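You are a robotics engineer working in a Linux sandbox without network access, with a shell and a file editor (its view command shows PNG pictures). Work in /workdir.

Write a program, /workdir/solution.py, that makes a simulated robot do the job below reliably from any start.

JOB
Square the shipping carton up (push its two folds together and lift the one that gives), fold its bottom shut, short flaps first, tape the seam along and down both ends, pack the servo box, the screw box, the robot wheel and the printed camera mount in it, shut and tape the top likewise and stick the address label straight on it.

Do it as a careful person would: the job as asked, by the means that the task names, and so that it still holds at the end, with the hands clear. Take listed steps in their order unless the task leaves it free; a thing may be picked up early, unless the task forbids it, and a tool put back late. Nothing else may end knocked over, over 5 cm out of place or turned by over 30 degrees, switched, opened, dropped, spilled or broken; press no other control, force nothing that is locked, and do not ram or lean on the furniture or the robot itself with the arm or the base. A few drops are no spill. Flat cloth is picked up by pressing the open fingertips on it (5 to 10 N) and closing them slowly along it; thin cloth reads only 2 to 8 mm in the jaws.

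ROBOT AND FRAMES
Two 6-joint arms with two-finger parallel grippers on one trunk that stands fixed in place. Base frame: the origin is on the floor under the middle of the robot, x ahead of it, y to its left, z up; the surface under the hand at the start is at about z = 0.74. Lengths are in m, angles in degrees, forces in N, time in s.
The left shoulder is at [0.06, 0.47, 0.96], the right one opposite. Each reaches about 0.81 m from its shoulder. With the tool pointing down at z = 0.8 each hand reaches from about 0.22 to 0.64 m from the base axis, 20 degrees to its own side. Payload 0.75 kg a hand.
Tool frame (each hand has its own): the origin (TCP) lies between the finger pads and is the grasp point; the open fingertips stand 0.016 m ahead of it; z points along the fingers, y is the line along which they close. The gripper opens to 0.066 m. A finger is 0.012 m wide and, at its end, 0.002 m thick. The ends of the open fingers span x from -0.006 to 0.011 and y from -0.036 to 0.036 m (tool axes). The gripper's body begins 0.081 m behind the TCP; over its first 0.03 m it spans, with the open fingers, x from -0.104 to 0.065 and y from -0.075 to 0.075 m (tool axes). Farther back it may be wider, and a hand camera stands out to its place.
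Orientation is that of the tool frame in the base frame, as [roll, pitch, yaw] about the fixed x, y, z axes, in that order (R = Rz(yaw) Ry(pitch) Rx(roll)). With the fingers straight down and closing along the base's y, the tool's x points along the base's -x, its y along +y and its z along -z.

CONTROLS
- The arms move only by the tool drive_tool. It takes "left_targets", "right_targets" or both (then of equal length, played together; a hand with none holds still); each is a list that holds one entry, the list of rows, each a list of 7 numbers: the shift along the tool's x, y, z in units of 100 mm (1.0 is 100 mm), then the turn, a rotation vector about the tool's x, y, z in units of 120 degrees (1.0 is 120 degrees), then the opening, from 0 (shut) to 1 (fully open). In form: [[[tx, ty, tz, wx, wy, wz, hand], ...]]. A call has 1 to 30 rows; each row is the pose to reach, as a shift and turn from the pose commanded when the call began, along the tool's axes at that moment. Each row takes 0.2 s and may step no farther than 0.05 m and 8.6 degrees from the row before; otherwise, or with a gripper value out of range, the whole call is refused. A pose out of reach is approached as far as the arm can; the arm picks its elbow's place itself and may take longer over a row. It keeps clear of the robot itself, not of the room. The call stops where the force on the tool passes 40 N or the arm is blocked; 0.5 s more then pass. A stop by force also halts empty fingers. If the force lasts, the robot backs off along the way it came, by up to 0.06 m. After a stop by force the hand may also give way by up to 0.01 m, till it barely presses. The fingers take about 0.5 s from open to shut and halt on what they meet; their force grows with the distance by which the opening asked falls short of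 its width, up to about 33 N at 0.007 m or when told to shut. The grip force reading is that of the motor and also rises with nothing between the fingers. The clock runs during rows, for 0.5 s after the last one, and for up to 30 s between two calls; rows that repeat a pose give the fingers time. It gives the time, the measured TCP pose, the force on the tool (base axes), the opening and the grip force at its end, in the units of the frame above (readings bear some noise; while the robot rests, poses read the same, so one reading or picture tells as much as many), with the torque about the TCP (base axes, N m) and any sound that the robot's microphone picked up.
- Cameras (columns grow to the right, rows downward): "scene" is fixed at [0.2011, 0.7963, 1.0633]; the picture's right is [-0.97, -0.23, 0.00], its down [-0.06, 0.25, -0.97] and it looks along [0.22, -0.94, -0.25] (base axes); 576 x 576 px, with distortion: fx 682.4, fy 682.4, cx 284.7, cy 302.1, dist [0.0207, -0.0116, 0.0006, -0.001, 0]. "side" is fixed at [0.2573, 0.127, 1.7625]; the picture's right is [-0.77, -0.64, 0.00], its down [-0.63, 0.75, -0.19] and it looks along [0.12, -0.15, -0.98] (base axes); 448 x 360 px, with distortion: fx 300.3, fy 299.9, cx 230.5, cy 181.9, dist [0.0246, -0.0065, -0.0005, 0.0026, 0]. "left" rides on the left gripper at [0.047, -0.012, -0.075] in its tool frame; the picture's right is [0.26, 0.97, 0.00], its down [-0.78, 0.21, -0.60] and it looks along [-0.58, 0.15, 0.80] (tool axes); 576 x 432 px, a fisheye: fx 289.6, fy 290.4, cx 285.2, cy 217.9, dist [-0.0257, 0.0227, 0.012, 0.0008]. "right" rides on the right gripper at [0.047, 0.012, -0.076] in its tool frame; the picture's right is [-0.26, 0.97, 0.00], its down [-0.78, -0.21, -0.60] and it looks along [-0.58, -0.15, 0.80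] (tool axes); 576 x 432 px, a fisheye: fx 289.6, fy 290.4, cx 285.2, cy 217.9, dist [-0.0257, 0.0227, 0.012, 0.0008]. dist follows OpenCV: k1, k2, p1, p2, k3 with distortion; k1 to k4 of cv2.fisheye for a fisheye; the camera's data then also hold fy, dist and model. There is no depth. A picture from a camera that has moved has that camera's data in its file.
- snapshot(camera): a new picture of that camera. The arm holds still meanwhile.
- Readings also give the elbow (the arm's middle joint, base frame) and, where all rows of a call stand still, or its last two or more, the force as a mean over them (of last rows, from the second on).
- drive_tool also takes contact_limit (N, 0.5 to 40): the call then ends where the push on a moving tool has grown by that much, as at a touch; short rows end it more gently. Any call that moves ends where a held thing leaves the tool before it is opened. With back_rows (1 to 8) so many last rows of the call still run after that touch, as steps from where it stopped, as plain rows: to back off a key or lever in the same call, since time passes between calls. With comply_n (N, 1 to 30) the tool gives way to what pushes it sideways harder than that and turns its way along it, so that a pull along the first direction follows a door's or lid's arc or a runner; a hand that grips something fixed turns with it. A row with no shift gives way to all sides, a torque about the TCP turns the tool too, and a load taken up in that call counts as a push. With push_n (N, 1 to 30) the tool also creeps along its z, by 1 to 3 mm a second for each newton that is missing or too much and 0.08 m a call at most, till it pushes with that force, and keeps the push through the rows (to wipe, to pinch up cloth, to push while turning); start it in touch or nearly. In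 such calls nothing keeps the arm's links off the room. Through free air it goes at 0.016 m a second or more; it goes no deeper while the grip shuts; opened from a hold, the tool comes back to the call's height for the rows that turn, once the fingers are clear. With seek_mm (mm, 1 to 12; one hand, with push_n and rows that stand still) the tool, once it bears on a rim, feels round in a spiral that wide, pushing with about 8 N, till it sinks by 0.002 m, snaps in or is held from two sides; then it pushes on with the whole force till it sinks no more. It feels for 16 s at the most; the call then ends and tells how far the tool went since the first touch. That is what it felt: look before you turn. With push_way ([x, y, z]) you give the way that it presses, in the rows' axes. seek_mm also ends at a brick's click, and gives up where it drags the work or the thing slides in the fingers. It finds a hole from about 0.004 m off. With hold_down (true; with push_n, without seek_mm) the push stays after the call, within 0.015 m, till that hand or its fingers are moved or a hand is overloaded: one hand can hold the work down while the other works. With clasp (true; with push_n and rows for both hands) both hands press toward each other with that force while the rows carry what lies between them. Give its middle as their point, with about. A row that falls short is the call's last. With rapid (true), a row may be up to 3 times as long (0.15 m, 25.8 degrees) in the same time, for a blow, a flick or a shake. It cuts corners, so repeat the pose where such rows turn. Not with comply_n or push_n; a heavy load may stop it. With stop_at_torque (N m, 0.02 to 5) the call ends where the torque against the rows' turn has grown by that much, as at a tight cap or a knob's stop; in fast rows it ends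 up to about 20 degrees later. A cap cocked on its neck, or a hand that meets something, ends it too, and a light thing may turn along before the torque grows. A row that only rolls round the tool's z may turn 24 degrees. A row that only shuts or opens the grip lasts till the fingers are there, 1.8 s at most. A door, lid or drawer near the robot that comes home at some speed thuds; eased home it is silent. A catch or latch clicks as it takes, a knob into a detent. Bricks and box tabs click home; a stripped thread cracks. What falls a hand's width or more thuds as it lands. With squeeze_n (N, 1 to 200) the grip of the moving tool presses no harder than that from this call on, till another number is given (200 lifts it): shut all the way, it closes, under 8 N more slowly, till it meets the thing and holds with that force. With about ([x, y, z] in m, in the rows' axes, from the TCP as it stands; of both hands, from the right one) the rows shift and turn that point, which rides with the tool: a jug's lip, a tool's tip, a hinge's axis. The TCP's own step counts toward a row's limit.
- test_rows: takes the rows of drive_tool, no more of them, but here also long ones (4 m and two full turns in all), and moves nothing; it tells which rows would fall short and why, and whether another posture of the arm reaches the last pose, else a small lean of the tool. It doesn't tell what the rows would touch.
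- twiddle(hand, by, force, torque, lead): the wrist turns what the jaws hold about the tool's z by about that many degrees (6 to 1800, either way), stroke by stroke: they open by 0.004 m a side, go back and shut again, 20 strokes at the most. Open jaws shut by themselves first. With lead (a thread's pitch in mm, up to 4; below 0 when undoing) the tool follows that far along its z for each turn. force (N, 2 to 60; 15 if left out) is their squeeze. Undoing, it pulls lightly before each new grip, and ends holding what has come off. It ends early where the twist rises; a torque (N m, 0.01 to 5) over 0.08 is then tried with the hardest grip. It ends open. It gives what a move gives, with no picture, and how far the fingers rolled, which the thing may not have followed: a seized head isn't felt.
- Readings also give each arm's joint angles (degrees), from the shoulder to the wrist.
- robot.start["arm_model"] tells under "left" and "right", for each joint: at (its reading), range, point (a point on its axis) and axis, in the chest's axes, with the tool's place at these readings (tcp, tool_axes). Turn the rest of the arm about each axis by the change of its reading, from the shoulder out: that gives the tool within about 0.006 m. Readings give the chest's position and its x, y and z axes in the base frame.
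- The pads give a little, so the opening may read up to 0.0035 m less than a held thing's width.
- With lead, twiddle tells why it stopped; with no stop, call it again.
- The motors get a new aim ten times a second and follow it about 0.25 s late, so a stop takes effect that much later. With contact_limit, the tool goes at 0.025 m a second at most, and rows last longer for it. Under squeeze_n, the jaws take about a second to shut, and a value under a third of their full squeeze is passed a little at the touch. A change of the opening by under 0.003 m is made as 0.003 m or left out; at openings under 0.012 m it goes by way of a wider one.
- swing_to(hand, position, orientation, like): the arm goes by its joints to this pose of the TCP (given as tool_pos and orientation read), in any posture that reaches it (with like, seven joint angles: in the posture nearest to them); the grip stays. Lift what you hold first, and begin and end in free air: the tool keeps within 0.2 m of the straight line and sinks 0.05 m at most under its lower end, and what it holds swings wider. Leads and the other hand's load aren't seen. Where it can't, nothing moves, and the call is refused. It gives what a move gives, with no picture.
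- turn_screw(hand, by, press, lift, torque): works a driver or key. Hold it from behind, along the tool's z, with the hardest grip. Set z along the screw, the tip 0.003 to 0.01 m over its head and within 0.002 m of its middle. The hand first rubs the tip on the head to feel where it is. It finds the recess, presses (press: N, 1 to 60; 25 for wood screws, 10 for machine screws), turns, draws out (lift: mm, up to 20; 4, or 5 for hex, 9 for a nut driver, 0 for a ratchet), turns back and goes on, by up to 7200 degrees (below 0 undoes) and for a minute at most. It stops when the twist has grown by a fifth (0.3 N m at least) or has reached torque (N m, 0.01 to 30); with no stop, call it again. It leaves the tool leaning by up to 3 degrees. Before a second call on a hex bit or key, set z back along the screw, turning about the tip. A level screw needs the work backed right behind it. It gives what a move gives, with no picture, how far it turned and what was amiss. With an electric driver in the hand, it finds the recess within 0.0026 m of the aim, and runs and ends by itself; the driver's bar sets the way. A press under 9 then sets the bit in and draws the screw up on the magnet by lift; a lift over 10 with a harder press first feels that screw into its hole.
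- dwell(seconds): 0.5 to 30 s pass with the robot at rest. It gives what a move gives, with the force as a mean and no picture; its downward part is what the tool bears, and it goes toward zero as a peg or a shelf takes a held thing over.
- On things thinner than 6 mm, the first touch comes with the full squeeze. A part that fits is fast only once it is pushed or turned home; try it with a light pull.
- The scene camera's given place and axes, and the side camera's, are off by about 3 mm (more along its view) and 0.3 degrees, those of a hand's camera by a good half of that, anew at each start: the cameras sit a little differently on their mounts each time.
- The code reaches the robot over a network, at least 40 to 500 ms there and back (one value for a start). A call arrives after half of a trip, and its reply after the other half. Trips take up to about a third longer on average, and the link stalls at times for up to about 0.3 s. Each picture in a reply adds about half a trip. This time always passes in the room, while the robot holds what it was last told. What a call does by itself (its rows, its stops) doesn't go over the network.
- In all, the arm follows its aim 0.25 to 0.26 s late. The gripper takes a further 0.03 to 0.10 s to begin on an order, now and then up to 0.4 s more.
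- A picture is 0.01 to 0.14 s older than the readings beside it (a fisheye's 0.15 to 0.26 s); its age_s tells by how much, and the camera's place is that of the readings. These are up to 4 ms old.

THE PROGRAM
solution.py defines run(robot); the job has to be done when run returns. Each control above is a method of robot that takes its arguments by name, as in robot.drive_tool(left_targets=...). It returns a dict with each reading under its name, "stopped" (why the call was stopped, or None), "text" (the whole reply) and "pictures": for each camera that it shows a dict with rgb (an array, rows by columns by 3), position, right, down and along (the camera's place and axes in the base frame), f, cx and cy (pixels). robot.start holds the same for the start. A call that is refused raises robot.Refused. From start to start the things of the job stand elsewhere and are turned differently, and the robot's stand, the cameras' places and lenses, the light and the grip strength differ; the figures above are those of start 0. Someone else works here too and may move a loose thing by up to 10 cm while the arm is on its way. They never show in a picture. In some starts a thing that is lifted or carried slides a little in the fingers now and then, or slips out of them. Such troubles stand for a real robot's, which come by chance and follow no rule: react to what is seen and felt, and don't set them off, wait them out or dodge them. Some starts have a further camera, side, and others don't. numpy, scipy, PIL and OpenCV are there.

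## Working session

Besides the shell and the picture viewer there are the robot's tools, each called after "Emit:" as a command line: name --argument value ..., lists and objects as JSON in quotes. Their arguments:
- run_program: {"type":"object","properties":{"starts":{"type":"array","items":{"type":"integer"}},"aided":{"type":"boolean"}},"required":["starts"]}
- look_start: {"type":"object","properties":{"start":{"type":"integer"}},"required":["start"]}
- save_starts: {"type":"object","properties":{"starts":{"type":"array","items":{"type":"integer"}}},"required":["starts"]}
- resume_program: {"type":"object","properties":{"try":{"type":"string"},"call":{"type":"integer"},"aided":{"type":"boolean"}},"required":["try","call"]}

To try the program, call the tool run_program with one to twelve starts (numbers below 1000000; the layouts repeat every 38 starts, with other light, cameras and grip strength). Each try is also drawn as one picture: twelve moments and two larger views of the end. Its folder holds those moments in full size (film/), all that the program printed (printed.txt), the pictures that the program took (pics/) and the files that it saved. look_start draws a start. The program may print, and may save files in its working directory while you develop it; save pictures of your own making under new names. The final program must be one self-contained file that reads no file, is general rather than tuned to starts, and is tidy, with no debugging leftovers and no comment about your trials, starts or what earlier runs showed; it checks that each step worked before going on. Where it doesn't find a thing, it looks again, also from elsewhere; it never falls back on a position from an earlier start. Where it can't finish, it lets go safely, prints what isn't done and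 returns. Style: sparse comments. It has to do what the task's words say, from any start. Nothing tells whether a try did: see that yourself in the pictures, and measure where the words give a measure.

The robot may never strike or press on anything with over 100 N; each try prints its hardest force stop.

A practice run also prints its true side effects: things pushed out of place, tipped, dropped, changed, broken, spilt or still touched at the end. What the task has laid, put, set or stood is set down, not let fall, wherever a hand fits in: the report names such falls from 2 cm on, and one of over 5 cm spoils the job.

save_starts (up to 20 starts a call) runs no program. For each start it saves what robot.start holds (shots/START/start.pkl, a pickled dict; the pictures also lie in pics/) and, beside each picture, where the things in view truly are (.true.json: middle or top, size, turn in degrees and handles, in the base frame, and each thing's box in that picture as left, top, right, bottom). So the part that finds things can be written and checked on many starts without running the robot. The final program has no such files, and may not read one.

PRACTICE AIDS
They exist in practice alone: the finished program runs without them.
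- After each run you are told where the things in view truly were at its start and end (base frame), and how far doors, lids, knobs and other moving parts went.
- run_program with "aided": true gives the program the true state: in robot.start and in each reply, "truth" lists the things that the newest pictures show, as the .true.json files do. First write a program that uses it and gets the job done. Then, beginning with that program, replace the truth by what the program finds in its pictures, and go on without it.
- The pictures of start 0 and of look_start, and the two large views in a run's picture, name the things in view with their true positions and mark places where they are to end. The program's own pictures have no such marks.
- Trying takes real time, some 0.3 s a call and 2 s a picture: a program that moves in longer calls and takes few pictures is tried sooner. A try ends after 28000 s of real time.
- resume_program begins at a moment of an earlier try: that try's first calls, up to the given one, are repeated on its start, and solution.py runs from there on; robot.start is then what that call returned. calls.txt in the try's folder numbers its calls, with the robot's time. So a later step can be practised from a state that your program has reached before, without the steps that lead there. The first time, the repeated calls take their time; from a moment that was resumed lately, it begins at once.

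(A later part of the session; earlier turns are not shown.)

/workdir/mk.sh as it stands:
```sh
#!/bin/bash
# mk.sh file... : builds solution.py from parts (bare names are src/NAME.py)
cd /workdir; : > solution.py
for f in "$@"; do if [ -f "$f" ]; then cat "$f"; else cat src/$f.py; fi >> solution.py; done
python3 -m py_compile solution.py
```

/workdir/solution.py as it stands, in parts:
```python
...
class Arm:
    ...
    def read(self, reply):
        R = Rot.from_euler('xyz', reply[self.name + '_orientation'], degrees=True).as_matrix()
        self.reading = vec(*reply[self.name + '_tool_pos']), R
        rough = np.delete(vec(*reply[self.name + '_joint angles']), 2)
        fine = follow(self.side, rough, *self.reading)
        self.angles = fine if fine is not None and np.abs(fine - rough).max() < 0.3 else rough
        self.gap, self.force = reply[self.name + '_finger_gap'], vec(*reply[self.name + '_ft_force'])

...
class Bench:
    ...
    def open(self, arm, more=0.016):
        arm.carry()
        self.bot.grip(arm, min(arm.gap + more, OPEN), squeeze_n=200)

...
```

```bash
cd /workdir && cat src/job3.py src/job4.py
```

```text
class Job(Bench):
    def see_box(self, *guesses):
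        """Place, squareness and flaps of the standing carton."""
        for wide in (1.15, 1.4):
            shots = self.watch(vec(*guesses[0][:2], TABLE + self.depth + 0.04), wide=wide)
            fit = fit_box(shots, self.depth, guesses, self.shut)
            if fit.share > 0.55:
                self.box = fit.x
                return shots
        raise Failed('the carton is not to be seen')

    def see_carton(self):
        """Looks whether the carton lies or stands, where both may be, and how."""
        if self.tube is None:
            return self.see_box(self.box, self.flaps(90, 90, 90, 90), self.flaps(53, 89, 53, 89), self.flaps(0, 80, 0, 80),
                                *(self.box + by * np.eye(8)[2] for by in (-40, 40, -85, 85)))
        places = [place[:3] for place in (self.tube, self.box) if place is not None]
        for wide in (1.2, 1.45):
            shots = self.watch(vec(*np.mean(places, 0)[:2], TABLE + 0.06 * len(places)), wide=wide)
            squares = (85, 2, 40) if self.depth is None else (88,)
            fit = tube = best_fit(shots, lambda *x: lying(*x, 90 * self.taped), [np.r_[place, k] for place in places for k in squares], np.r_[PLACE, 15])
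            if self.box is not None:
                box = fit_box(shots, self.depth, [np.r_[place, self.box[3:]] for place in places[::-1]], self.shut)
                fit = max(tube, box, key=lambda fit: fit.share)
            if fit.share > 0.6:
                self.tube, self.box = (fit.x, None) if fit is tube else (None, fit.x)
                return shots
        raise Failed('the carton is not to be seen')

    def bend(self, place, squeeze, higher):
        """Pushes the two folds together, lifts the right one and bends the walls past square, so that they stay."""
        def push(square, force):
            self.bot.move({left: [(*low, None, 0.5 * force * u)], right: [(*moved(far_fold(place, square), lift), None, -force * u)]},
                          step=0.012, insist=2)

        left, right, u = self.left, self.right, heading(place[2])
        lean = self.opening(place[:3], 0.3) or (0, 45)
        out = unit(flat(vec(*place[:2], 0) - shoulder(LEFT)))
        brace, first = u - 0.6 * out * (out @ u), place[3] * (place[3] > 10)
        low, rising = near_fold(place, *lean), [near_fold(place, *lean, raised) for raised in (5, 10, 18, 26, 34, 42, 50)]
        starts = {left: moved(low, -0.013 * u), right: moved(far_fold(place, first), 0.013 * u)}
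        self.bot.travel({left: [moved(starts[left], 0.015 * Z), low] + rising,
                         right: [moved(starts[right], 0.01 * Z), far_fold(place, 45), far_fold(place, 86)]}, self.height, 0)
        self.bot.settle(left, right)
        self.bot.move({left: [moved(starts[left], -0.005 * Z)], right: [moved(starts[right], -0.0117 * Z * (not first))]}, step=0.007)
        level = np.clip([arm.pose[0][2] - starts[arm][0][2] for arm in self.arms], -0.012, (0.005, -0.003))
        low, lift = moved(low, (level[0] - 0.001) * Z), (level[1] + 0.0077 + higher) * Z * (not first)
        self.bot.move({right: [moved(starts[right], lift - 0.004 * u)]})
        self.bot.settle(right, within=0.0006, tries=3)
        for force in (0, 4, 8):
            push(first, force)
        if not first:
            for square, force in [(0, 12), (3.5, 12)] + [(7.5, force) for force in np.arange(12, squeeze + 1, 3.5)]:
                push(square, force)
        for square in (10, 14, 19, 25, 32, 40, 50, 62, 74, 86):
            if square > first:
                push(square, np.interp(square, (10, 35, 86), (12 if first else squeeze, 10, 8)))
            span = norm(right.pose[0] + TIP * right.pose[1][:, 2] - left.pose[0] - TIP * left.pose[1][:, 2])
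            if square == 32 and not first and span > 0.359:
                for square in (20, 10, 0):
                    push(square, 6)
                break
        else:
            self.bot.move({left: [(*moved(pose, 0.003 * u), None, 8 * brace) for pose in rising]}, step=0.012, insist=2)
            self.bot.wait(6)
            self.bot.move({left: [(*pose, None, 2 * brace) for pose in rising[::-1] + [moved(low, 0.004 * Z)]]}, step=0.015, insist=2)
        self.bot.move({arm: [(None, None, None, FREE), moved(arm.goal, way + 0.02 * Z), moved(arm.goal, way + 0.08 * Z)]
                       for arm, way in ((left, -0.03 * u), (right, 0.05 * u * (square > 40) + 0.005 * u))}, step=0.015, insist=2)

    def square_up(self):
        for squeeze, higher in ((22.5, 0), (22.5, 0.001), (26, 0), (26, -0.001), (26, 0.002)):
            if self.tube[3] < 10:
                self.lay_out()
            if self.tube[3] < 76:
                place, self.tube = self.tube, np.r_[self.flat, 85]
                self.bend(place, squeeze, higher)
                self.see_carton()
        if self.tube[3] < 76:
            raise Failed('the carton does not stay square')

    def stand(self, depth):
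        """Takes the lying carton by its upper flap and stands it with that end up."""
        if self.box is not None:
            return
        arm, u = self.left, heading(self.tube[2])
        path = standing_up(arm, self.tube + np.r_[(WIDE * cos(self.tube[3]) * u)[:2], 0, 0], self.site, depth)
        before = moved(path[0], -0.042 * heading(self.tube[2] + 90))
        self.rest(self.right)
        self.bot.travel({arm: [moved(before, 0.03 * Z), before] + path}, 1.0, 0.045)
        self.bot.move({arm: [before]})
        self.bot.settle(arm)
        self.bot.move({arm: [path[0]]}, step=0.02)
        self.bot.grip(arm, 0, squeeze_n=200)
        self.depth, self.box, self.shut = depth, np.r_[self.site, 90, 0, 0, 0, 0], False
        arm.carry(CARD)
        self.bot.move({arm: [moved(pose, 0.01 * Z) for pose in path[1:]] + path[-1:]}, step=0.02, insist=1)
        self.bot.settle(arm, within=0.005, tries=1)
        self.open(arm, 0.042)
        self.bot.move({arm: [arm.highest(arm.aim, path[-1][0][2] + 0.05)]}, step=0.03)
        self.see_carton()
        if self.box is None:
            raise Failed('the carton did not come to stand')

    def rim(self):
        """The middle of the carton's upper end, the way along its seam and the way across."""
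        x, y, yaw = self.box[:3]
        return vec(x, y, TABLE + self.depth + TALL / 2), heading(yaw), heading(yaw + 90)

    def flaps(self, *angles):
        return np.r_[self.box[:4], angles]

    def astride(self, arm, spots):
        """A hand's way down over a short flap and on through spots (inward from the hinge, height, dip, gap, force)."""
        def at(steep, inward, height, dip, gap, force=0.0):
            spot = top - (LONG / 2 - inward + abs(aside * cos(self.box[3]))) * way + height * Z - (0.01 + aside) * w
            return (*by_pad(spot, bearing(way), min(dip, steep), gap), force * unit(height * way - inward * Z))

        (top, u, w), flap = self.rim(), min(self.box[6 + arm.side], 0)
        way, aside = u * arm.side, np.clip((90 - self.box[3]) * 0.002, -0.024, 0.024) * arm.side
        spots = [(0.072 * sin(flap) - 0.02, height, *spots[0][2:]) for height in (0.1, 0.072 * cos(flap) - 0.016)] + spots
        return max(([at(steep, *spot) for spot in spots] for steep in (68, 62, 56, 50)), key=lambda poses: min(arm.ease(poses), 8))

    def centre(self, within=0.028):
        """Clasps the open carton by its end walls and slides it back to the site, if it has strayed."""
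        def carried(pose, t):
            R = turn(Z, t * by)
            return top + t * shift + R @ (pose[0] - top), R @ pose[1], pose[2], R @ pose[3]

        top, by, shift = self.rim()[0], -90 - self.box[2], flat(self.site - self.box[:3])
        if abs(by) < 12 and norm(shift * (1, 1.3, 0)) < within:
            return
        if abs(by) > 40:
            return self.turn_box(-90)
        ways = {arm: self.astride(arm, [(-0.018, -0.008, 55, OPEN), (-0.003, -0.016, 55, OPEN), (-0.003, -0.016, 55, OPEN, -4)]) for arm in self.arms}
        paths = {arm: way + [carried(way[-1], t) for t in (0.3, 0.6, 0.85, 1)] + [carried(pose, 1) for pose in way[-2::-1]] for arm, way in ways.items()}
        self.bot.travel(paths, self.height, OPEN)
        self.bot.settle(*self.arms, within=0.003, tries=1)
        self.follow({arm: path[1:-4] for arm, path in paths.items()}, 0.014)
        self.withdraw({arm: path[-3:] for arm, path in paths.items()})
        self.see_box(np.r_[self.site[:2], -90, self.box[3:]], self.box)

    def fold_short(self, arm):
        """One hand pushes a short flap in and the other backs the opposite wall, off the middle by as much as squares the carton."""
        self.centre()
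        other = self.other(arm)
        folding = self.astride(arm, [(-0.006, 0.056, 68, 0.044), (0.004, 0.055, 68, 0.044, 1), (0.013, 0.053, 68, 0.044, 2), (0.022, 0.049, 68, 0.044, 3),
                                     (0.032, 0.041, 66, 0.044, 3), (0.041, 0.027, 58, 0.04, 4), (0.045, 0.01, 50, 0.028, 4),
                                     (0.043, -0.01, 45, 0.015, 4), (0.038, -0.024, 45, 0.015, 4), (0.03, 0.03, 48, 0.015), (-0.01, 0.1, 55, 0.015)])
        backing = self.astride(other, [(-0.016, -0.004, 55, OPEN), (-0.002, -0.014, 55, OPEN)])
        self.bot.travel({arm: folding, other: backing}, self.height, 0.044)
        self.bot.settle(arm, other, within=0.003, tries=1)
        self.follow({arm: folding[:2] + folding[1:3], other: backing}, 0.015)
        self.follow({arm: folding[3:-2]}, 0.012)
        self.bot.wait(3)
        self.withdraw({arm: folding[-2:], other: backing[-2::-2]})
        self.see_flap(6 + arm.side, 66)

    def crease(self, end, gap):
        """Pinches a short flap against its wall, so that it stays level."""
        def at(opening, height=-0.024):
            tip = top + end * u * (0.108 - min(opening, 0.03) / 2) + height * Z + 0.0016 * (90 - dip) * w
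            return (*by_tip(tip, pointing(self.box[2] + 90, dip)), opening)

        arm, (top, u, w) = self.right, self.rim()
        for dip in (90, 82, 74, 66):
            if arm.ease([at(OPEN, 0.1), at(OPEN)]) > 8:
                break
        self.bot.travel({arm: [at(OPEN, 0.1), at(OPEN)]}, self.height, OPEN)
        self.bot.move({arm: [at(OPEN, 0.035)]})
        self.bot.settle(arm, within=0.003, tries=1)
        self.bot.move({arm: [(*at(OPEN), -3 * Z)]}, step=0.015)
        self.bot.move({arm: [at(opening) for opening in (0.045, 0.045, 0.03, 0.03, 0.02, 0.02, gap, gap)]}, insist=4)
        self.bot.wait(3)
        self.bot.move({arm: [(*at(0.03), FREE), at(OPEN), at(OPEN), at(OPEN, 0.03), at(OPEN, 0.1)]}, step=0.03, insist=4)

    def at_long(self, arm, skew, inward, height, force=0.0):
        """The left hand at the near flap, the right hand at the far one, with the inner finger at a place from the hinge."""
        top, u, w = self.rim()
        way, azimuth = w * arm.side, bearing(u * arm.side) + skew * arm.side
        finger = top - (0.08 - inward) * way + (height + 0.004) * Z + np.interp(inward, (0.005, 0.025), (0.026, 0.004)) * u * arm.side
        return (*by_tip(finger - 0.033 * heading(azimuth + 90), pointing(azimuth, 50 - 5 * arm.side)), OPEN, force * unit(height * way - inward * Z))

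    def bend_long(self, arm, starts, arc, leave, backing):
        """One hand turns a long flap along an arc (angle, radius, torque) while the other keeps the carton from following."""
        def path(hand, spots):
            spots = [(starts[hand], 0.11), (starts[hand], 0.05), *spots]
            return max(([self.at_long(hand, skew, *spot) for spot in spots] for skew in (0, 8, 16, 24, 32, 40)), key=lambda poses: min(hand.ease(poses), 8))

        other = self.other(arm)
        turning = path(arm, [(r * sin(a), r * cos(a), torque / r) for a, r, torque in arc] + leave)
        backing = path(other, backing)
        self.bot.travel({arm: turning, other: backing}, self.height, OPEN)
        self.bot.move({arm: turning[1:2], other: backing[1:2]}, step=0.03)
        self.bot.settle(arm, other, within=0.003)
        self.follow({other: backing[2:]}, 0.015)
        self.follow({arm: turning[2:-len(leave)]}, 0.015)
        self.bot.wait(6)
        self.withdraw({arm: turning[-len(leave):], other: backing[-2::-1]})

    def fold_long(self, arm):
        """The backing hand bears low on its flap, or on the wall if that flap is folded."""
        arc = ((-25, 0.054, 0), (-10, 0.052, 0.1), (5, 0.052, 0.15), (18, 0.052, 0.22), (30, 0.05, 0.33), (42, 0.048, 0.42), (55, 0.045, 0.44),
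               (68, 0.042, 0.38), (82, 0.04, 0.4), (92, 0.04, 0.5))
        self.centre()
        flaps = dict(zip(self.arms, self.box[4::2]))
        self.bend_long(arm, {hand: min(-0.02, -0.015 + 0.075 * sin(flap)) for hand, flap in flaps.items()},
                       [point for point in arc if point[0] > min(flaps[arm], 0) - 5], [(0.04, 0.03), (0.025, 0.06), (0, 0.11)],
                       [(-0.018, 0), (-0.015, -0.018), (-0.004, -0.018)] if flaps[self.other(arm)] > 30 else [(-0.01, 0.042), (0.003, 0.028)])
        self.see_flap(5 - arm.side, 53)

    def spread(self):
        """Bends the long flaps outwards, so that a hand fits between them."""
        for more, arm in itertools.product((0, 8, 16), self.arms[::-1]):
            if self.box[5 - arm.side] > -22:
                self.centre()
                flaps = dict(zip(self.arms, self.box[4::2]))
                arc = ((5, 0.055, 0), (-8, 0.055, -0.15), (-22, 0.054, -0.25), (-36, 0.052, -0.33), (-48, 0.05, -0.36), (-57 - more, 0.048, -0.36))
                low = flaps[self.other(arm)] - 6
                self.bend_long(arm, {hand: 0.02 + 0.075 * sin(flap) for hand, flap in flaps.items()}, arc, [(-0.02, 0.05), (-0.01, 0.11)],
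                               [(0.027 * sin(low) + 0.01, 0.027 * cos(low)), (0.027 * sin(low), 0.027 * cos(low), -2)])
                self.see_flap(5 - arm.side, -32)
        if max(self.box[4::2]) > -15:
            raise Failed('the long flaps do not stay spread')
        self.centre()

    def see_flap(self, index, angle):
        """Looks at the carton after one of its flaps was to be turned to an angle."""
        self.see_box(np.where(np.arange(8) == index, angle, self.box), self.box)

    def fold(self):
        """Folds the upper end shut, short flaps first."""
        for gap, enough in ((0.012, 88), (0.012, 88), (0.009, 87), (0.009, 85), (0.009, 80)):
            if min(self.box[5::2]) > enough:
                break
            for arm in self.arms:
                if self.box[6 + arm.side] < 55:
                    self.fold_short(arm)
            if min(self.box[5::2]) > 55:
                self.rest(self.left)
                for end, flap in zip((1, -1), self.box[5::2]):
                    if flap <= enough:
                        self.crease(end, gap)
                self.see_box(self.flaps(self.box[4], 89, self.box[6], 89), self.box)
        else:
            raise Failed('the short flaps do not stay down')
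        for arm in [self.left] * 3 + [self.right] * 3:
            if self.box[5 - arm.side] < 38:
                self.fold_long(arm)
        if min(self.box[4::2]) < 38:
            raise Failed('the long flaps do not stay folded')
```

```bash
cd /workdir && cat src/job5.py
```

```text
    def straddle(self, height=0.0, push=FREE):
        """The open left hand with a finger on each long flap."""
        top, u, w = self.rim()
        return (*by_tip(top - 0.062 * u + (height + 0.008) * Z, pointing(self.box[2], 50)), OPEN, push)

    def hold_shut(self):
        arm = self.left
        self.bot.travel({arm: [self.straddle(0.08), self.straddle()]}, self.height, OPEN)
        self.bot.move({arm: [self.straddle(0.055)]})
        self.bot.settle(arm)
        self.bot.move({arm: [self.straddle(0.03, -4 * Z), self.straddle(0.01, -12 * Z), self.straddle(0, -16 * Z)]}, step=0.01, insist=2)

    def gun_arc(self, place, rises):
        """The right hand on the handle while the gun leans by so many degrees on its nose."""
        centre, axes = gun_frame(*place)
        spots = [centre + axes @ GUN_GRIP + 0.23 * ((1 - cos(rise)) * axes[:, 0] / 2 + sin(rise) * Z) for rise in rises]
        arcs = ([(p, pointing(place[2] + skew, dip, 180 * (axes[2, 2] < 0))) for p in spots] for skew in (0, 16, -16) for dip in (75, 90, 105))
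        return max(arcs, key=lambda arc: min(self.right.ease(arc), 3))

    def lift_gun(self, place):
        """Lifts the gun by the end of its handle and lets it swing into line with the hand; False if the grip misses."""
        arm = self.right
        pose, *arc = self.gun_arc(place, (0, 15, 30, 45, 60, 75))
        self.bot.move({arm: [(*hover(pose, 0.05), 0.05)]})
        self.bot.settle(arm)
        if not self.descend(arm, pose):
            return False
        self.bot.grip(arm, 0, squeeze_n=200)
        if not 0.012 < arm.gap < 0.028:
            self.release(arm, pose, OPEN)
            return False
        self.astray = True
        arm.carry(arm.gap)
        hanging = arc[-1][0] + 0.04 * Z, frame(-Z, y=pose[1][:, 1])
        self.bot.move({arm: [(*point, None, 2 * Z) for point in arc] + [moved(arc[-1], 0.04 * Z), hanging]}, step=0.025, insist=1)
        for squeeze in (20, 12, 8, 200):
            self.bot.grip(arm, 0, squeeze_n=squeeze)
        arm.carry(arm.gap, pose, ROLLER, 3.0)
        self.bot.move({arm: [(None, None, None, FREE)]})
        return True

    def take_gun(self):
        arm = self.right
        for _ in range(4):
            (pose,) = self.gun_arc(self.gun, [0])
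            self.bot.travel({arm: [moved(hover(pose, 0.16), 0.04 * heading(self.gun[2])), pose]}, self.height, OPEN)
            before, found = self.gun, find_gun([self.bot.look(arm)], around(self.gun, 0.14))
            if found is None:
                found = find_gun(self.views(zip(OVER_GUN), [arm]))
            self.gun = before if found is None else found
            if found is not None and norm((found - before) * (1, 1, 0.002)) < 0.04 and self.lift_gun(found):
                return
        self.astray = True
        raise Failed('the tape gun could not be taken')

    def lay_gun(self):
        arm = self.right
        arc = self.gun_arc(self.gun, (80, 68, 56, 44, 32, 20, 10, 4, 0))
        self.bot.travel({arm: [moved(arc[0], 0.03 * Z)] + arc}, 1.06)
        arm.carry(arm.width)
        self.bot.move({arm: arc}, step=0.02, insist=1)
        self.release(arm, arc[-1], 0.03)
        self.astray = False

    def topple(self, place):
        """Rolls the gun by its handle from its edge onto a side, where there is room onto its plate."""
        arm, (centre, axes), plans = self.right, gun_frame(*place), []
        spot = centre + axes @ GUN_GRIP
        spot[2] = max(spot[2], TABLE + 0.023)
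        for side, about, dip in itertools.product((-1, 1), (0, 180), (75, 88)):
            way = side * axes[:, 2]
            edge, rolls = flat(spot) + 0.027 * way + TABLE * Z, [turn(np.cross(Z, way), k) for k in (0, 12, 24, 36, 48)]
            path = [(edge + R @ (spot - edge), R @ pointing(place[2], dip) @ turn(Z, about)) for R in rolls]
            room = clearance(footprint(*(centre + 0.08 * way)[:2], place[2], 0.3, 0.1), [self.body()])
            plans.append((min(self.grade(arm, [hover(path[0])] + path, OPEN, [self.body()]), room / 0.01, 0.6) - 0.1 * side, path))
        path = max(plans, key=lambda plan: plan[0])[1]
        self.bot.travel({arm: [hover(path[0])] + path}, self.height, OPEN)
        self.bot.move({arm: [hover(path[0], 0.04)]})
        self.bot.settle(arm)
        if self.descend(arm, path[0]):
            self.bot.grip(arm, 0, squeeze_n=200)
            self.bot.move({arm: path[1:] + [(None, None, OPEN)] * 3}, step=0.01, insist=2)
            away = moved(path[-1], -0.05 * path[-1][1][:, 2])
            self.bot.move({arm: [away, moved(away, 0.06 * Z)]}, step=0.015, insist=1)

    def retrieve_gun(self):
        """Finds the gun where it fell and lays it back where it was taken."""
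        self.rest(self.left)
        for _ in range(5):
            place = find_fallen(self.views(zip(OVER_GUN), [self.right]))
            if place is None:
                break
            place[2] = self.gun[2] + wrap(place[2] - self.gun[2])
            if place[3] % 180:
                self.topple(place)
            elif place[3] == 0 and norm((place[:3] - self.gun) * (1, 1, 0.002)) < 0.035:
                self.gun, self.astray = place[:3], False
                return
            else:
                arc = self.gun_arc(place, (0, 45, 75))
                self.bot.travel({self.right: [hover(arc[0])] + arc}, self.height, OPEN)
                if self.lift_gun(place):
                    return self.lay_gun()
        raise Failed('the tape gun could not be picked up again')

    def rolling(self, along, height, lean, play=0.0, push=FREE):
        """The right hand with the gun's roller at a place by the seam; play is how far its nose has yielded upwards in the grip."""
        top, u, w = self.rim()
        nose = self.right.nose + play * Y
        R = frame(slant(-u, lean), x=-w) @ spun(np.cross(unit(nose), unit(ROLLER)))
        return top + along * u + (height + 0.003) * Z - R @ nose, R, 0, push

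    def see_roller(self, along=None):
        """Finds with the left camera how far the gun has swung aside; along is where its roller bears on the seam."""
        arm, (top, u, w), shot = self.right, self.rim(), self.bot.look(self.left)
        p, R = arm.pose
        centre = p + R @ arm.nose
        if along is not None:
            centre = top + along * u + 0.015 * Z + (centre - top) @ w * w
        up, k = unit(np.cross(centre - shot.eye, w)), np.arange(-90, 91) / 1000
        tape = shot.at(shot.colour('tape'), shot.project(centre + k[:, None, None] * w + k[95:125, None] * up))
        bands = np.convolve(tape.mean(1), np.ones(55), 'same') / 48
        if bands.max() > 0.4:
            arm.nose = arm.nose + X * k[bands > bands.max() - 0.02].mean() / (R[:, 0] @ w)
        return bands.max() > 0.4

    def tape(self):
        """Tapes from the middle of the seam to its right end and down the wall, and cuts."""
        def roll(*where, step=0.012):
            self.bot.move({self.left: [self.straddle(0, hold)], arm: [moved(self.rolling(*where), aside * w)]}, step=step, insist=1)
            heard.append(self.bot.heard)

        def steer():
            return np.clip(aside + 0.7 * (arm.short @ w - aside), -0.02, 0.02)

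        arm, (top, u, w), hold, aside, heard = self.right, self.rim(), -16 * Z, 0.0, []
        self.bot.travel({arm: [self.rolling(0.02, 0.07, 42), self.rolling(0, 0, 33, 0.034), self.rolling(0.122, -0.04, 4)]}, 1.15)
        for height in (0.04, 0.026):
            if not self.see_roller():
                raise Failed('the tape gun is not to be seen')
            roll(-0.024, height, 40, step=0.03)
            self.bot.settle(arm)
        self.see_roller()
        roll(-0.024, 0.012, 40)
        for along, lean in ((-0.022, 34), (-0.008, 34), (0.01, 35), (0.03, 35), (0.05, 34), (0.07, 29), (0.086, 21), (0.098, 12)):
            roll(along, 0.012, lean, 0.034, 1.5 * u - 4.5 * Z)
            self.see_roller(along)
            aside = steer()
        roll(0.108, 0.012, 5, 0, 2 * u)
        force = 8.5 if self.depth == ON_FLAPS else 11
        for out, low, play in ((0.128, -0.014, 0), (0.136, -0.016, -0.02), (0.136, -0.022, -0.02)):
            hold = 6 * u - 16 * Z
            roll(out, 0.01, 4, play, 2 * u)
            wall, aside = 0.12, steer()
            roll(out + max(0, arm.short @ u), low, 3, play)
            for height in np.linspace(low, -0.039, 5):
                roll(wall, height, 3, play, -force * u)
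                wall, aside = np.clip(wall - arm.short @ u, 0.106, 0.13), steer()
                force = np.clip(force + 0.7 * (5.5 - arm.force @ u) * (height < low), 7, 16)
            if arm.short[2] > -0.006 and 'rip' in ''.join(heard[-5:]):
                break
        aside = 0.0
        roll(0.138, -0.045, 8, -0.02)
        roll(0.14, -0.038, 50, -0.02, step=0.03)
        self.bot.settle(arm)
        for out, lean, force in ((0.008, 51, 0), (0.002, 52, 4), (0, 53, 6), (0, 56, 6), (-0.003, 52, 8), (-0.003, 48, 8), (-0.005, 55, 9), (-0.005, 60, 9)):
            roll(wall + out, -0.038, lean, -0.02, -force * u)
            if 'snap' in heard[-1]:
                break
        roll(0.16, -0.025, 54, -0.02, step=0.02)
        self.bot.move({self.left: [self.straddle(), self.straddle(0.08)]}, step=0.02, insist=1)

    def see_tape(self):
        """Whether the left and the right half of the seam are taped, each with its tail down the wall."""
        shots = self.see_box(self.flaps(90, 90, 90, 90), self.flaps(53, 90, 53, 90))
        top, u, w = self.rim()
        self.bot.travel({arm: [(top - 0.09 * way - 0.17 * slant(way, 38), pointing(bearing(way), 52))]
                         for arm, way in ((self.left, u), (self.right, -u))}, self.height, OPEN)
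        shots += [self.bot.look(arm) for arm in self.arms]
        return [least_tape(shots, top + 0.003 * Z, end * u, w) > 0.12 for end in (-1, 1)]

    def seal(self):
        """Tapes one half of the seam, turns the carton round and tapes the other."""
        for _ in range(6):
            left, right = self.see_tape()
            self.shut = left or right
            if left and right:
                self.taped = True
                return
            self.turn_box(-93, right)
            self.hold_shut()
            self.take_gun()
            self.tape()
            self.lay_gun()
        raise Failed('the seam could not be taped')
```

```bash
cd /workdir && cat src/job6.py src/job7.py
```

```text
    def cage(self, by, shift):
        """Paths on which the open hands, each astride one of two opposite upright edges, turn the carton and shift it."""
        def path(arm, corner, dip, follow):
            poses, home = [], 120 if arm is self.left else -100
            for out, up, t in [(0.021, 0.06, 0), (0.021, 0.016, 0)] + [(0.003, 0, t) for t in np.linspace(0, 1, 7)] + [(0.025, 0, 1), (0.025, 0.06, 1)]:
                yaw = self.box[2] + by * t
                away = yaw + corner
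                tip = top + t * shift + turn(Z, yaw) @ (np.sign(heading(corner)) * (0.1085, 0.0785, 0)) + (out - 0.033) * heading(away)
                lean = away + np.clip((1 - follow) * wrap(home - away), -32, 32)
                poses.append(by_tip(tip + (up - 0.035) * Z, frame(slant(-heading(lean), dip), y=heading(away - 90))))
            return poses

        top, plans = self.rim()[0], []
        for corner in (45, 135, 225, 315):
            if abs(wrap(self.box[2] + by / 2 + corner - 120)) < 65:
                best = {arm: max(((self.grade(arm, poses, OPEN, self.fixtures()), poses) for dip in dips for follow in (1, 0.6, 0.2)
                                  for poses in [path(arm, corner + 90 - 90 * arm.side, dip, follow)]), key=lambda plan: plan[0])
                        for arm, dips in ((self.left, (55, 63, 47)), (self.right, (68, 76, 60)))}
                plans.append((min(grade for grade, _ in best.values()), {arm: poses for arm, (_, poses) in best.items()}))
        return max(plans, key=lambda plan: plan[0])

    def turn_box(self, yaw, about=False):
        """Turns the standing carton to a direction, or by half a turn more, and brings it back to the site."""
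        for _ in range(8):
            by, shift = yaw - 180 * about - self.box[2], flat(self.site - self.box[:3])
            if abs(by) < 6 and norm(shift) < 0.022:
                self.box[2] += 180 * about
                return
            for strokes in (1, 2, 3, 4):
                grade, paths = self.cage(by / strokes, shift)
                if grade > 0.6 and abs(by) < 100 * strokes:
                    break
            self.bot.travel(paths, self.height, OPEN)
            self.bot.settle(*self.arms, within=0.004, tries=1)
            self.bot.move({arm: path[1:2] for arm, path in paths.items()}, step=0.015)
            if min(arm.short[2] for arm in self.arms) > -0.012:
                self.follow({arm: path[2:-2] for arm, path in paths.items()}, 0.014, 0.3)
                self.withdraw({arm: path[-2:] for arm, path in paths.items()})
            guess = self.box + np.r_[shift[:2], by / strokes, np.zeros(5)]
            self.see_box(guess, (guess + self.box) / 2, self.box)
        raise Failed('the carton could not be turned')

    def tip_over(self):
        """Clasps the end walls by their upper near corners and lays the carton on its far wall, the open end towards the robot."""
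        def at(arm, spot, roll, force=0.0, out=0.0):
            way = u * arm.side
            spot = spot - (0.108 + out) * way
            p, R, gap = by_pad(spot, bearing(way), 55, OPEN)
            return spot + turn(u, -roll) @ (p - spot), turn(u, -roll) @ R, gap, force * way

        if self.tube is not None:
            return
        self.turn_box(-83)
        top, u, w = self.rim()
        corner = top - 0.06 * w - 0.02 * Z
        edge = flat(top) + (self.front + 0.025 + 0.105 * abs(u[0]) - top[0]) / w[0] * w + TABLE * Z
        reach = math.hypot(0.138, corner[2] - TABLE)
        arc = [(edge + reach * (sin(a) * w + cos(a) * Z), roll) for a, roll in ((6, 17), (16, 15), (26, 9), (36, 3), (44, -2), (50, -4))]
        lifted, hanging, end = (corner + 0.045 * Z, -17), (edge + (reach + 0.008) * Z, 16), arc[-1][0]
        self.bot.travel({arm: [at(arm, corner + 0.04 * Z, -20, 0, 0.02)] + [at(arm, *spot) for spot in [(corner, -20), hanging] + arc]
                         for arm in self.arms}, self.height, OPEN)
        self.bot.move({arm: [at(arm, corner, -20, 0, 0.015)] for arm in self.arms})
        self.bot.settle(*self.arms)
        self.tube = np.r_[(edge + (ON_FLAPS + 0.015) * w)[:2], self.box[2], 90]
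        self.bot.move({arm: [at(arm, corner, -20, force) for force in (0, 4, 8, 8)] for arm in self.arms}, step=0.008)
        for _ in range(3):
            for spot, roll in [lifted, hanging] + arc:
                if not self.bot.move({arm: [at(arm, spot, roll, 8)] for arm in self.arms}, step=0.01) or max(arm.short[2] for arm in self.arms) < -0.011:
                    lifted = vec(*spot[:2], hanging[0][2] + 0.008), 16  # its lower edge came down too far out
                    break
            else:
                break
        self.bot.move({arm: [at(arm, end, -4), at(arm, end, -4, 0, 0.022), (), at(arm, end + 0.06 * Z, 0, 0, 0.027)] for arm in self.arms}, step=0.015)
        self.see_carton()
        if self.tube is None:
            raise Failed('the carton did not tip over')

    def stowing(self, name, height=0.0):
        """The right hand with an item over its place in the carton, leaning so that it keeps off the flaps."""
        (top, u, w), (along, side) = self.rim(), SLOTS[name]
        end = np.sign(along)
        R = turn(w, -6 * end) @ turn(u, 13 * side) @ pointing(bearing(-end * u), 90)
        along = np.interp(height, (0.035, 0.05), (along, end * min(abs(along), 0.03)))
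        return flat(top) + along * u + 0.032 * side * w + (TABLE + 0.038 + height) * Z, R

    def lower(self, name):
        """Brings the held item down into the carton; False if something is in the way."""
        arm = self.right
        for height in (0.09, 0.075, 0.062, 0.05, 0.035, 0.018, 0):
            self.bot.move({arm: [self.stowing(name, height)]}, step=0.02)
            if arm.pose[0][2] > self.stowing(name, height)[0][2] + 0.012:
                return False
            self.bot.settle(arm, within=0.003, tries=int(height in (0.09, 0.035)))
        return True

    def upright_grip(self, name, place, solids):
        """The grade of the right hand's best grip from straight above, across the item's narrow side, and that grip."""
        grips = [grasp for grasp in grasps(name) if grasp[1] == 90 and (grasp[0] % 180 == 0 or name in ROUND_ABOUT)]
        return max((self.grade(self.right, [holding(place, grasp), hover(holding(place, grasp))], OPEN, solids), grasp)
                   for grasp in grips)

    def convey(self, name):
        """Brings an item to the dock, within the right hand's reach, or first clears the dock of other items or of the carton."""
        spots = [np.r_[self.dock + (dx, dy), yaw] for dy in (0, -0.015, 0.015) for dx in (0, 0.03, 0.06, -0.012) for yaw in range(0, 360, 30)]
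        if self.box[1] > -0.155 and all(self.upright_grip(name, spot, [self.body()])[0] < 0.35 for spot in spots):
            self.site[1] = -0.166
            return self.centre(0)
        solids = self.obstacles(name)
        spots = [spot for spot in spots if clearance(footprint(*spot, *ITEMS[name][1][:2]), solids) > 0.01]
        grades = [self.upright_grip(name, spot, solids)[0] for spot in spots]
        spots = [spot for spot, grade in zip(spots, grades) if grade > max(0.6 * max(grades), 0.1)]
        if not spots:
            name = min(self.items, key=lambda other: norm(self.items[other][:2] - self.dock) + (other == name))
            spots = self.parking(self.left, name, footprint(*self.dock, 0, 0.2, 0.1))
        grade, grasp, target, arm = max(((*self.plan_shift(arm, name, spots), arm) for arm in self.arms), key=lambda plan: plan[0])
        if grade <= 0:
            return self.nudge(name)
        self.shift(arm, name, grasp, target)

    def stow(self, name):
        arm, (grade, grasp) = self.right, self.upright_grip(name, self.items[name], self.obstacles(name))
        if grade <= 0 or not self.pick(arm, name, grasp):
            return
        self.bot.travel({arm: [self.stowing(name, 0.16), self.stowing(name)]}, self.height)
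        if self.lower(name):
            self.open(arm, 0.013)
        above = arm.pose[0][2] - self.stowing(name)[0][2]
        self.bot.move({arm: [self.stowing(name, height) for height in (0.035, 0.05, 0.16) if height > above]}, step=0.025, insist=1)
        if arm.width:
            self.put_down(arm, arm.origin, self.height)
        self.see_box(self.box)

    def stowed(self, name):
        """Whether an item shows on the carton's floor, seen from straight above."""
        self.rest(self.left)
        self.bot.travel({self.right: [self.stowing(name, 0.2)]}, self.height, OPEN)
        place, score = spot_item([self.bot.look(self.right)], name, around(self.box, 0.11))
        top, u, w = self.rim()
        return score > 0.15 and (np.abs((place - top)[:2] @ np.c_[u, w][:2]) < (LONG / 2, WIDE / 2)).all()

    def pack(self, name):
        for _ in range(7):
            self.spread()
            if self.stowed(name):
                del self.items[name]
                return None if self.items else self.choose_site()
            if self.upright_grip(name, self.items[name], self.obstacles(name))[0] < 0.3:
                self.convey(name)
                self.see_box(self.box)
            self.stow(name)
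        raise Failed('the %s could not be packed' % name)


    def plan_label(self):
        """The grade of the left hand's best skew against the label, that skew, and the way onto the loose end and off the feeder."""
        def plan(skew, dip):
            path = [on_label(end - back * way + up * Z, yaw, dip, skew) for back, up in ((0.032, 0.03), (0.03, 0.005), (0, 0), (0.01, 0.03), (0.035, 0.09))]
            laying = [on_label(aim - back * u + up * Z, bearing(u), 22, skew) for back, up in ((0, 0.075), (0, 0.006), (0.07, 0.012))]
            room = clearance(hand_points(path, 0.03), [solid(*self.box[:3], (0.218, 0.158, 0.106))])
            return min(self.left.ease(path) / 9, room / 0.012, self.left.ease(laying) / 15, 1), skew, path

        (x, y, yaw), (top, u, w) = self.label, self.rim()
        way, aim = heading(yaw), top - 0.045 * u - LABEL_ASIDE * w
        end = vec(x, y, LABEL_Z + 0.002) - LABEL[0] / 2 * way
        return max((plan(skew, dip) for skew in (0, -8, 8, -15, 15, -22, -30, 30, -38) for dip in (20, 27, 34)), key=lambda plan: plan[0])

    def take_label(self):
        """Pinches the label's loose end and peels it off the feeder; gives the hand's skew against it."""
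        arm = self.left
        if self.plan_label()[0] < 0.8:
            self.turn_box(-80)
        self.rest(self.right)
        self.see_label()
        _, skew, path = self.plan_label()
        self.bot.travel({arm: path}, self.height, 0.024)
        self.bot.move({arm: path[1:2]})
        self.bot.settle(arm)
        self.bot.move({arm: path[2:3]}, step=0.015)
        self.bot.settle(arm, within=0.003, tries=1)
        self.bot.grip(arm, 0, squeeze_n=15)
        self.bot.wait(0.5)
        self.bot.move({arm: path[3:]}, step=0.012, insist=2)
        return skew

    def smoothing(self, along, gap, height=0.0, push=FREE):
        top, u, w = self.rim()
        return (*by_tip(top + along * u - LABEL_ASIDE * w + (height + 0.002) * Z, pointing(bearing(-u), 65)), gap, push)

    def lay_label(self, skew):
        """Lines the held label up over the near flap, lays it down and presses its far end on; False if the hand is empty."""
        def at(back, up, dip=20, gap=0.0):
            return (*on_label(end - back * u + up * Z, yaw, dip, skew), gap)

        left, right, (top, u, w) = self.left, self.right, self.rim()
        end = aim = top - 0.045 * u - 0.008 * w + 0.002 * Z
        yaw, guess = bearing(u), np.r_[aim[:2], bearing(u), aim[2] + 0.075]
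        self.bot.travel({right: [(aim + 0.18 * u + 0.17 * Z, pointing(bearing(-u), 55))]}, HIGH, OPEN)
        self.bot.travel({left: [at(0, 0.075), at(0.014, 0.006, 25), at(0.07, 0.012, 25)]}, 0.99)
        for _ in range(4):
            self.bot.settle(left)
            shots = [self.bot.look(right)]
            fit = max((Fit(shots, lambda x: [held_label(*x)], guess + (0, 0, k, 0), (0.012, 0.012, 10, 0.005), (24, 16, 10, 6, 4, 3)[skip:])
                       for k in (0, -12, 12) for skip in (0, 2)), key=lambda fit: fit.share)
            if fit.share < 0.3 or norm(end - aim) > 0.035:
                return False
            off = (guess - fit.x) * (1 if fit.share > 0.65 else 0.5)
            end, yaw = end + flat(off), yaw + off[2]
            if norm(off[:3] * (1, 1, 0.002)) < 0.005:
                break
            self.bot.move({left: [at(0, 0.075)]})
        end = end + (0.008 - LABEL_ASIDE) * w
        self.bot.move({left: [at(0, 0.075)]})
        self.bot.settle(left)
        for pose in (at(0, 0.052), at(0.003, 0.035), at(0.007, 0.02, 22), at(0.01, 0.007, 25)):
            self.bot.move({left: [pose]}, step=0.01)
            left.correct(0.5)
        self.bot.travel({right: [self.smoothing(0.045, 0.04, 0.03), self.smoothing(0, 0.04)]}, 0.9, 0.04)
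        self.bot.settle(right)
        for along in (0.045, 0.015):
            self.bot.move({right: [self.smoothing(along, 0.04, 0.008), self.smoothing(along, 0.04, 0, -6 * Z), ()]}, step=0.012)
            if along > 0.02:
                self.bot.move({right: [self.smoothing(along, 0.04, 0.008)]})
        self.bot.move({left: [at(0.01, 0.011, 25, 0.014)] * 3 + [at(0.06, 0.011, 25, 0.014), at(0.09, 0.08, 35, OPEN)]}, step=0.01, insist=2, squeeze_n=200)
        return True

    def smooth_label(self):
        """The left hand steadies the carton while the right hand strokes the label from end to end."""
        top, u, w = self.rim()
        steady = [(*by_tip(top - 0.088 * u + 0.04 * w + up * Z, pointing(bearing(u), 50)), 0.03, -force * Z) for up, force in ((0.04, 0), (0.002, 0), (0.002, 12))]
        self.bot.travel({self.left: steady}, 0.9, 0.03)
        self.bot.move({self.left: steady}, step=0.015)
        for gap in (0.052, 0.018):
            for end in (-0.052, 0.052):
                self.bot.move({self.right: [self.smoothing(self.right.goal[0] @ u - top @ u - 0.007, None, 0.012), self.smoothing(0, gap, 0.012), (),
                                            self.smoothing(0, gap, 0, -5 * Z), self.smoothing(end, gap, 0, 2 * np.sign(end) * u - 5 * Z)]}, step=0.012)
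        self.bot.move({self.left: steady[::-1], self.right: [self.smoothing(0.052, 0.018), self.smoothing(0.052, 0.018, 0.05)]}, step=0.02)

    def stick_label(self):
        for _ in range(3):
            skew = self.take_label()
            if self.lay_label(skew):
                self.smooth_label()
                shots, (top, u, w) = self.see_box(self.box), self.rim()
                fit = Fit(shots, lambda x: [label(*x, top[2] + 0.002)], np.r_[(top - LABEL_ASIDE * w)[:2], bearing(u)], PLACE, (20, 12, 6, 4, 3))
                if fit.share < 0.5 or abs(fit.x[2] - bearing(u)) > 6:
                    raise Failed('the label does not lie straight')
                return
            self.bot.grip(self.left, OPEN, squeeze_n=200)
        raise Failed('the label could not be taken')

    def return_feeder(self):
        if self.slid > 0.03:
            self.slide_feeder(0.02 - self.slid)
            self.slid = 0.0

    def let_go(self):
        """Lays down what the hands hold and takes them clear."""
        for arm in self.arms:
            if arm.origin is None:
                arm.carry()
                self.bot.move({arm: [(*arm.pose, None, FREE)]}, step=0.02, insist=1)
                self.open(arm)
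            self.bot.move({arm: [(None, None, None, FREE), arm.highest(arm.aim, arm.goal[0][2] + 0.06)]}, step=0.02, insist=1)
        if self.right.weight:
            self.lay_gun()
        for arm in sorted(self.arms, key=lambda arm: -arm.side * arm.goal[0][1]):
            if arm.width:
                self.put_down(arm, arm.origin, self.height)
            self.rest(arm)

    def review(self):
        """Looks where the things are after a mishap."""
        if self.gun is None:
            return
        if self.items:
            shots = self.views(SURVEY + FARTHER)
            found = {name: find_item(shots, name, WHOLE_TOP) for name in self.items}
            self.items.update({name: place for name, place in found.items() if place is not None})
        self.see_carton()
        if self.astray:
            self.retrieve_gun()
```

```bash
cd /workdir && ./mk.sh kin cam bot see shapes scene room plan src/job*.py main && wc solution.py && python3 - <<'E'
import ast,re,collections
s=open('solution.py').read(); t=ast.parse(s)
names=collections.Counter(re.findall(r'[A-Za-z_][A-Za-z_0-9]*',s))
for n in ast.walk(t):
    if isinstance(n,(ast.FunctionDef,ast.ClassDef)) and names[n.name]<2: print('unused def',n.name)
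for n in t.body:
    if isinstance(n,ast.Assign):
        for x in ast.walk(n.targets[0]):
            if isinstance(x,ast.Name) and names[x.id]<2: print('unused const',x.id)
# unused locals / args
for f in ast.walk(t):
    if isinstance(f,ast.FunctionDef):
        st={x.id for x in ast.walk(f) if isinstance(x,ast.Name) and isinstance(x.ctx,ast.Store)}|{a.arg for a in f.args.args}
        ld={x.id for x in ast.walk(f) if isinstance(x,ast.Name) and isinstance(x.ctx,ast.Load)}
        u=st-ld-{'_','self'}
        if u: print(f.name,u)
# attributes stored but never loaded
st={x.attr for x in ast.walk(t) if isinstance(x,ast.Attribute) and isinstance(x.ctx,ast.Store)}
ld={x.attr for x in ast.walk(t) if isinstance(x,ast.Attribute) and isinstance(x.ctx,ast.Load)}
print('attrs',st-ld)
print(max(map(len,s.split('\n'))), sum(len(l)>140 for l in s.split('\n')))
print([l for l in s.split('\n') if '#' in l])
E
grep -n "open(\|print(" solution.py; cat exp/stand_in.py | head -70
```

```text
  2246  14988 115666 solution.py
spot_flat {'score'}
straddle {'w'}
tape {'top'}
attrs set()
163 34
['# ---------------------------------------------------------------- geometry', '# -------------------------------------------------------------- kinematics', '# ----------------------------------------------------------------- cameras', '# -------------------------------------------------------------------- arms', '# ----------------------------------------------------------- model fitting', '# -------------------------------------------------------------- the things', '# ------------------------------------------------------------------ finding', '# ---------------------------------------------------------------- clearance', '# ----------------------------------------------------------------- planning',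 '# ------------------------------------------------------------------ the job', '                    lifted = vec(*spot[:2], hanging[0][2] + 0.008), 16  # its lower edge came down too far out']
961:def footprint(x, y, yaw, length, width, ahead=0.0):
966:def flat_print(place):
967:    return footprint(*place, 0.366, 0.252, WIDE / 2)
1182:        spread = flat_print(place)
1183:        if spread[:, 0].max() > max(0.59, flat_print(self.flat)[:, 0].max()) or place[0] < self.front + 0.075 * slack:
1193:        if any(clearance(footprint(*(place + (self.site - place) * t), 0.22, 0.252 - 0.07 * t), solids) < 0.012 * slack for t in (0.3, 0.6)):
1291:    def open(self, arm, more=0.016):
1298:        self.open(arm, more)
1384:            self.clear(footprint(*before[:2], before[2] + 90, 0.15 + by, 0.18, by / 2), footprint(self.dock[0], -0.03, 0, 0.2, 0.2))
1396:            [flat_print(place) for place in way[1:] + [goal] * (len(way) > 1)]
1397:            + [footprint(*(goal + (self.site - goal) * t), 0.24, 0.26) for t in (0.3, 0.6)]
1399:        self.clear(busy, footprint(*self.dock, 0, 0.1, 0.1))
1403:        taken = np.r_[busy, flat_print(self.flat)]
1409:            for arms, avoid in ((self.arms, np.r_[taken, spare]), (self.arms, taken), ([self.right], flat_print(self.flat))):
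1444:            return min(clearance(flat_print(place), self.fixtures()), 0.02)
1590:        self.open(arm, 0.042)
1817:            room = clearance(footprint(*(centre + 0.08 * way)[:2], place[2], 0.3, 0.1), [self.body()])
2048:        spots = [spot for spot in spots if clearance(footprint(*spot, *ITEMS[name][1][:2]), solids) > 0.01]
2053:            spots = self.parking(self.left, name, footprint(*self.dock, 0, 0.2, 0.1))
2065:            self.open(arm, 0.013)
2201:                self.open(arm)
2244:        print('The hands may not be clear:', trouble)
2246:        print('Not done: %s (%s)' % (', '.join(name for name, _ in steps), troubles[0]))


def loud(on):
    BOT.loud = on


def todo(job, first, last):
    steps = [('survey', job.survey), ('square', job.square_up), ('stood', lambda: job.stand(ON_FLAPS)), ('folded', job.fold), ('sealed', job.seal),
             ('tipped', job.tip_over), ('upright', lambda: job.stand(ON_BOTTOM)), *[(n, (lambda k=k: job.pack(k))) for n, k in zip(('servo', 'screw', 'wheel', 'packed'), ITEMS)], ('folded2', job.fold), ('sealed2', job.seal), ('labelled', job.stick_label), ('label', job.return_feeder)]
    names = [n for n, _ in steps]
    return steps[names.index(first):names.index(last) + 1]


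def resync(job, robot, run, name):
    restore(job, '/workdir/runs/%s/ck_%s.pkl' % (run, name))
    BOT.last.update({k: v for k, v in robot.start.items() if k != 'pictures'})
    for a in job.arms:
        a.read(robot.start); a.opening = a.gap; a.rest()
    for a in job.arms:
        job.bot.swing(a, a.q)


def auto(robot, last='label', tweak=None):
    import glob, os
    job = Job(robot); best = []
    for f in sorted(glob.glob('/workdir/runs/*/say.txt'))[::-1][:80]:
        for l in open(f):
            w = l.split()
            if len(w) > 3 and w[2] == 'MARK' and abs(float(w[0]) - robot.start['time_s']) < 12:
                r = _pickle.load(open(os.path.dirname(f) + '/ck_%s.pkl' % w[3], 'rb'))[3]
                best.append((norm(vec(*r['left_tool_pos']) - robot.start['left_tool_pos']) + norm(vec(*r['right_tool_pos']) - robot.start['right_tool_pos']) + abs(float(w[0]) - robot.start['time_s']) / 1000, f.split('/')[-2], w[3]))
    _, run, name = min(best)
    say('RESUME', run, name, '%.4f' % _)
    resync(job, robot, run, name)
    if tweak: tweak(job)
    steps = todo(job, 'survey', last); names = [n for n, _ in steps]
    if name.startswith('failed_'):
        job.let_go(); job.review()
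    stages(job, steps[names.index(name[7:]) if name.startswith('failed_') else names.index(name) + 1:])
```

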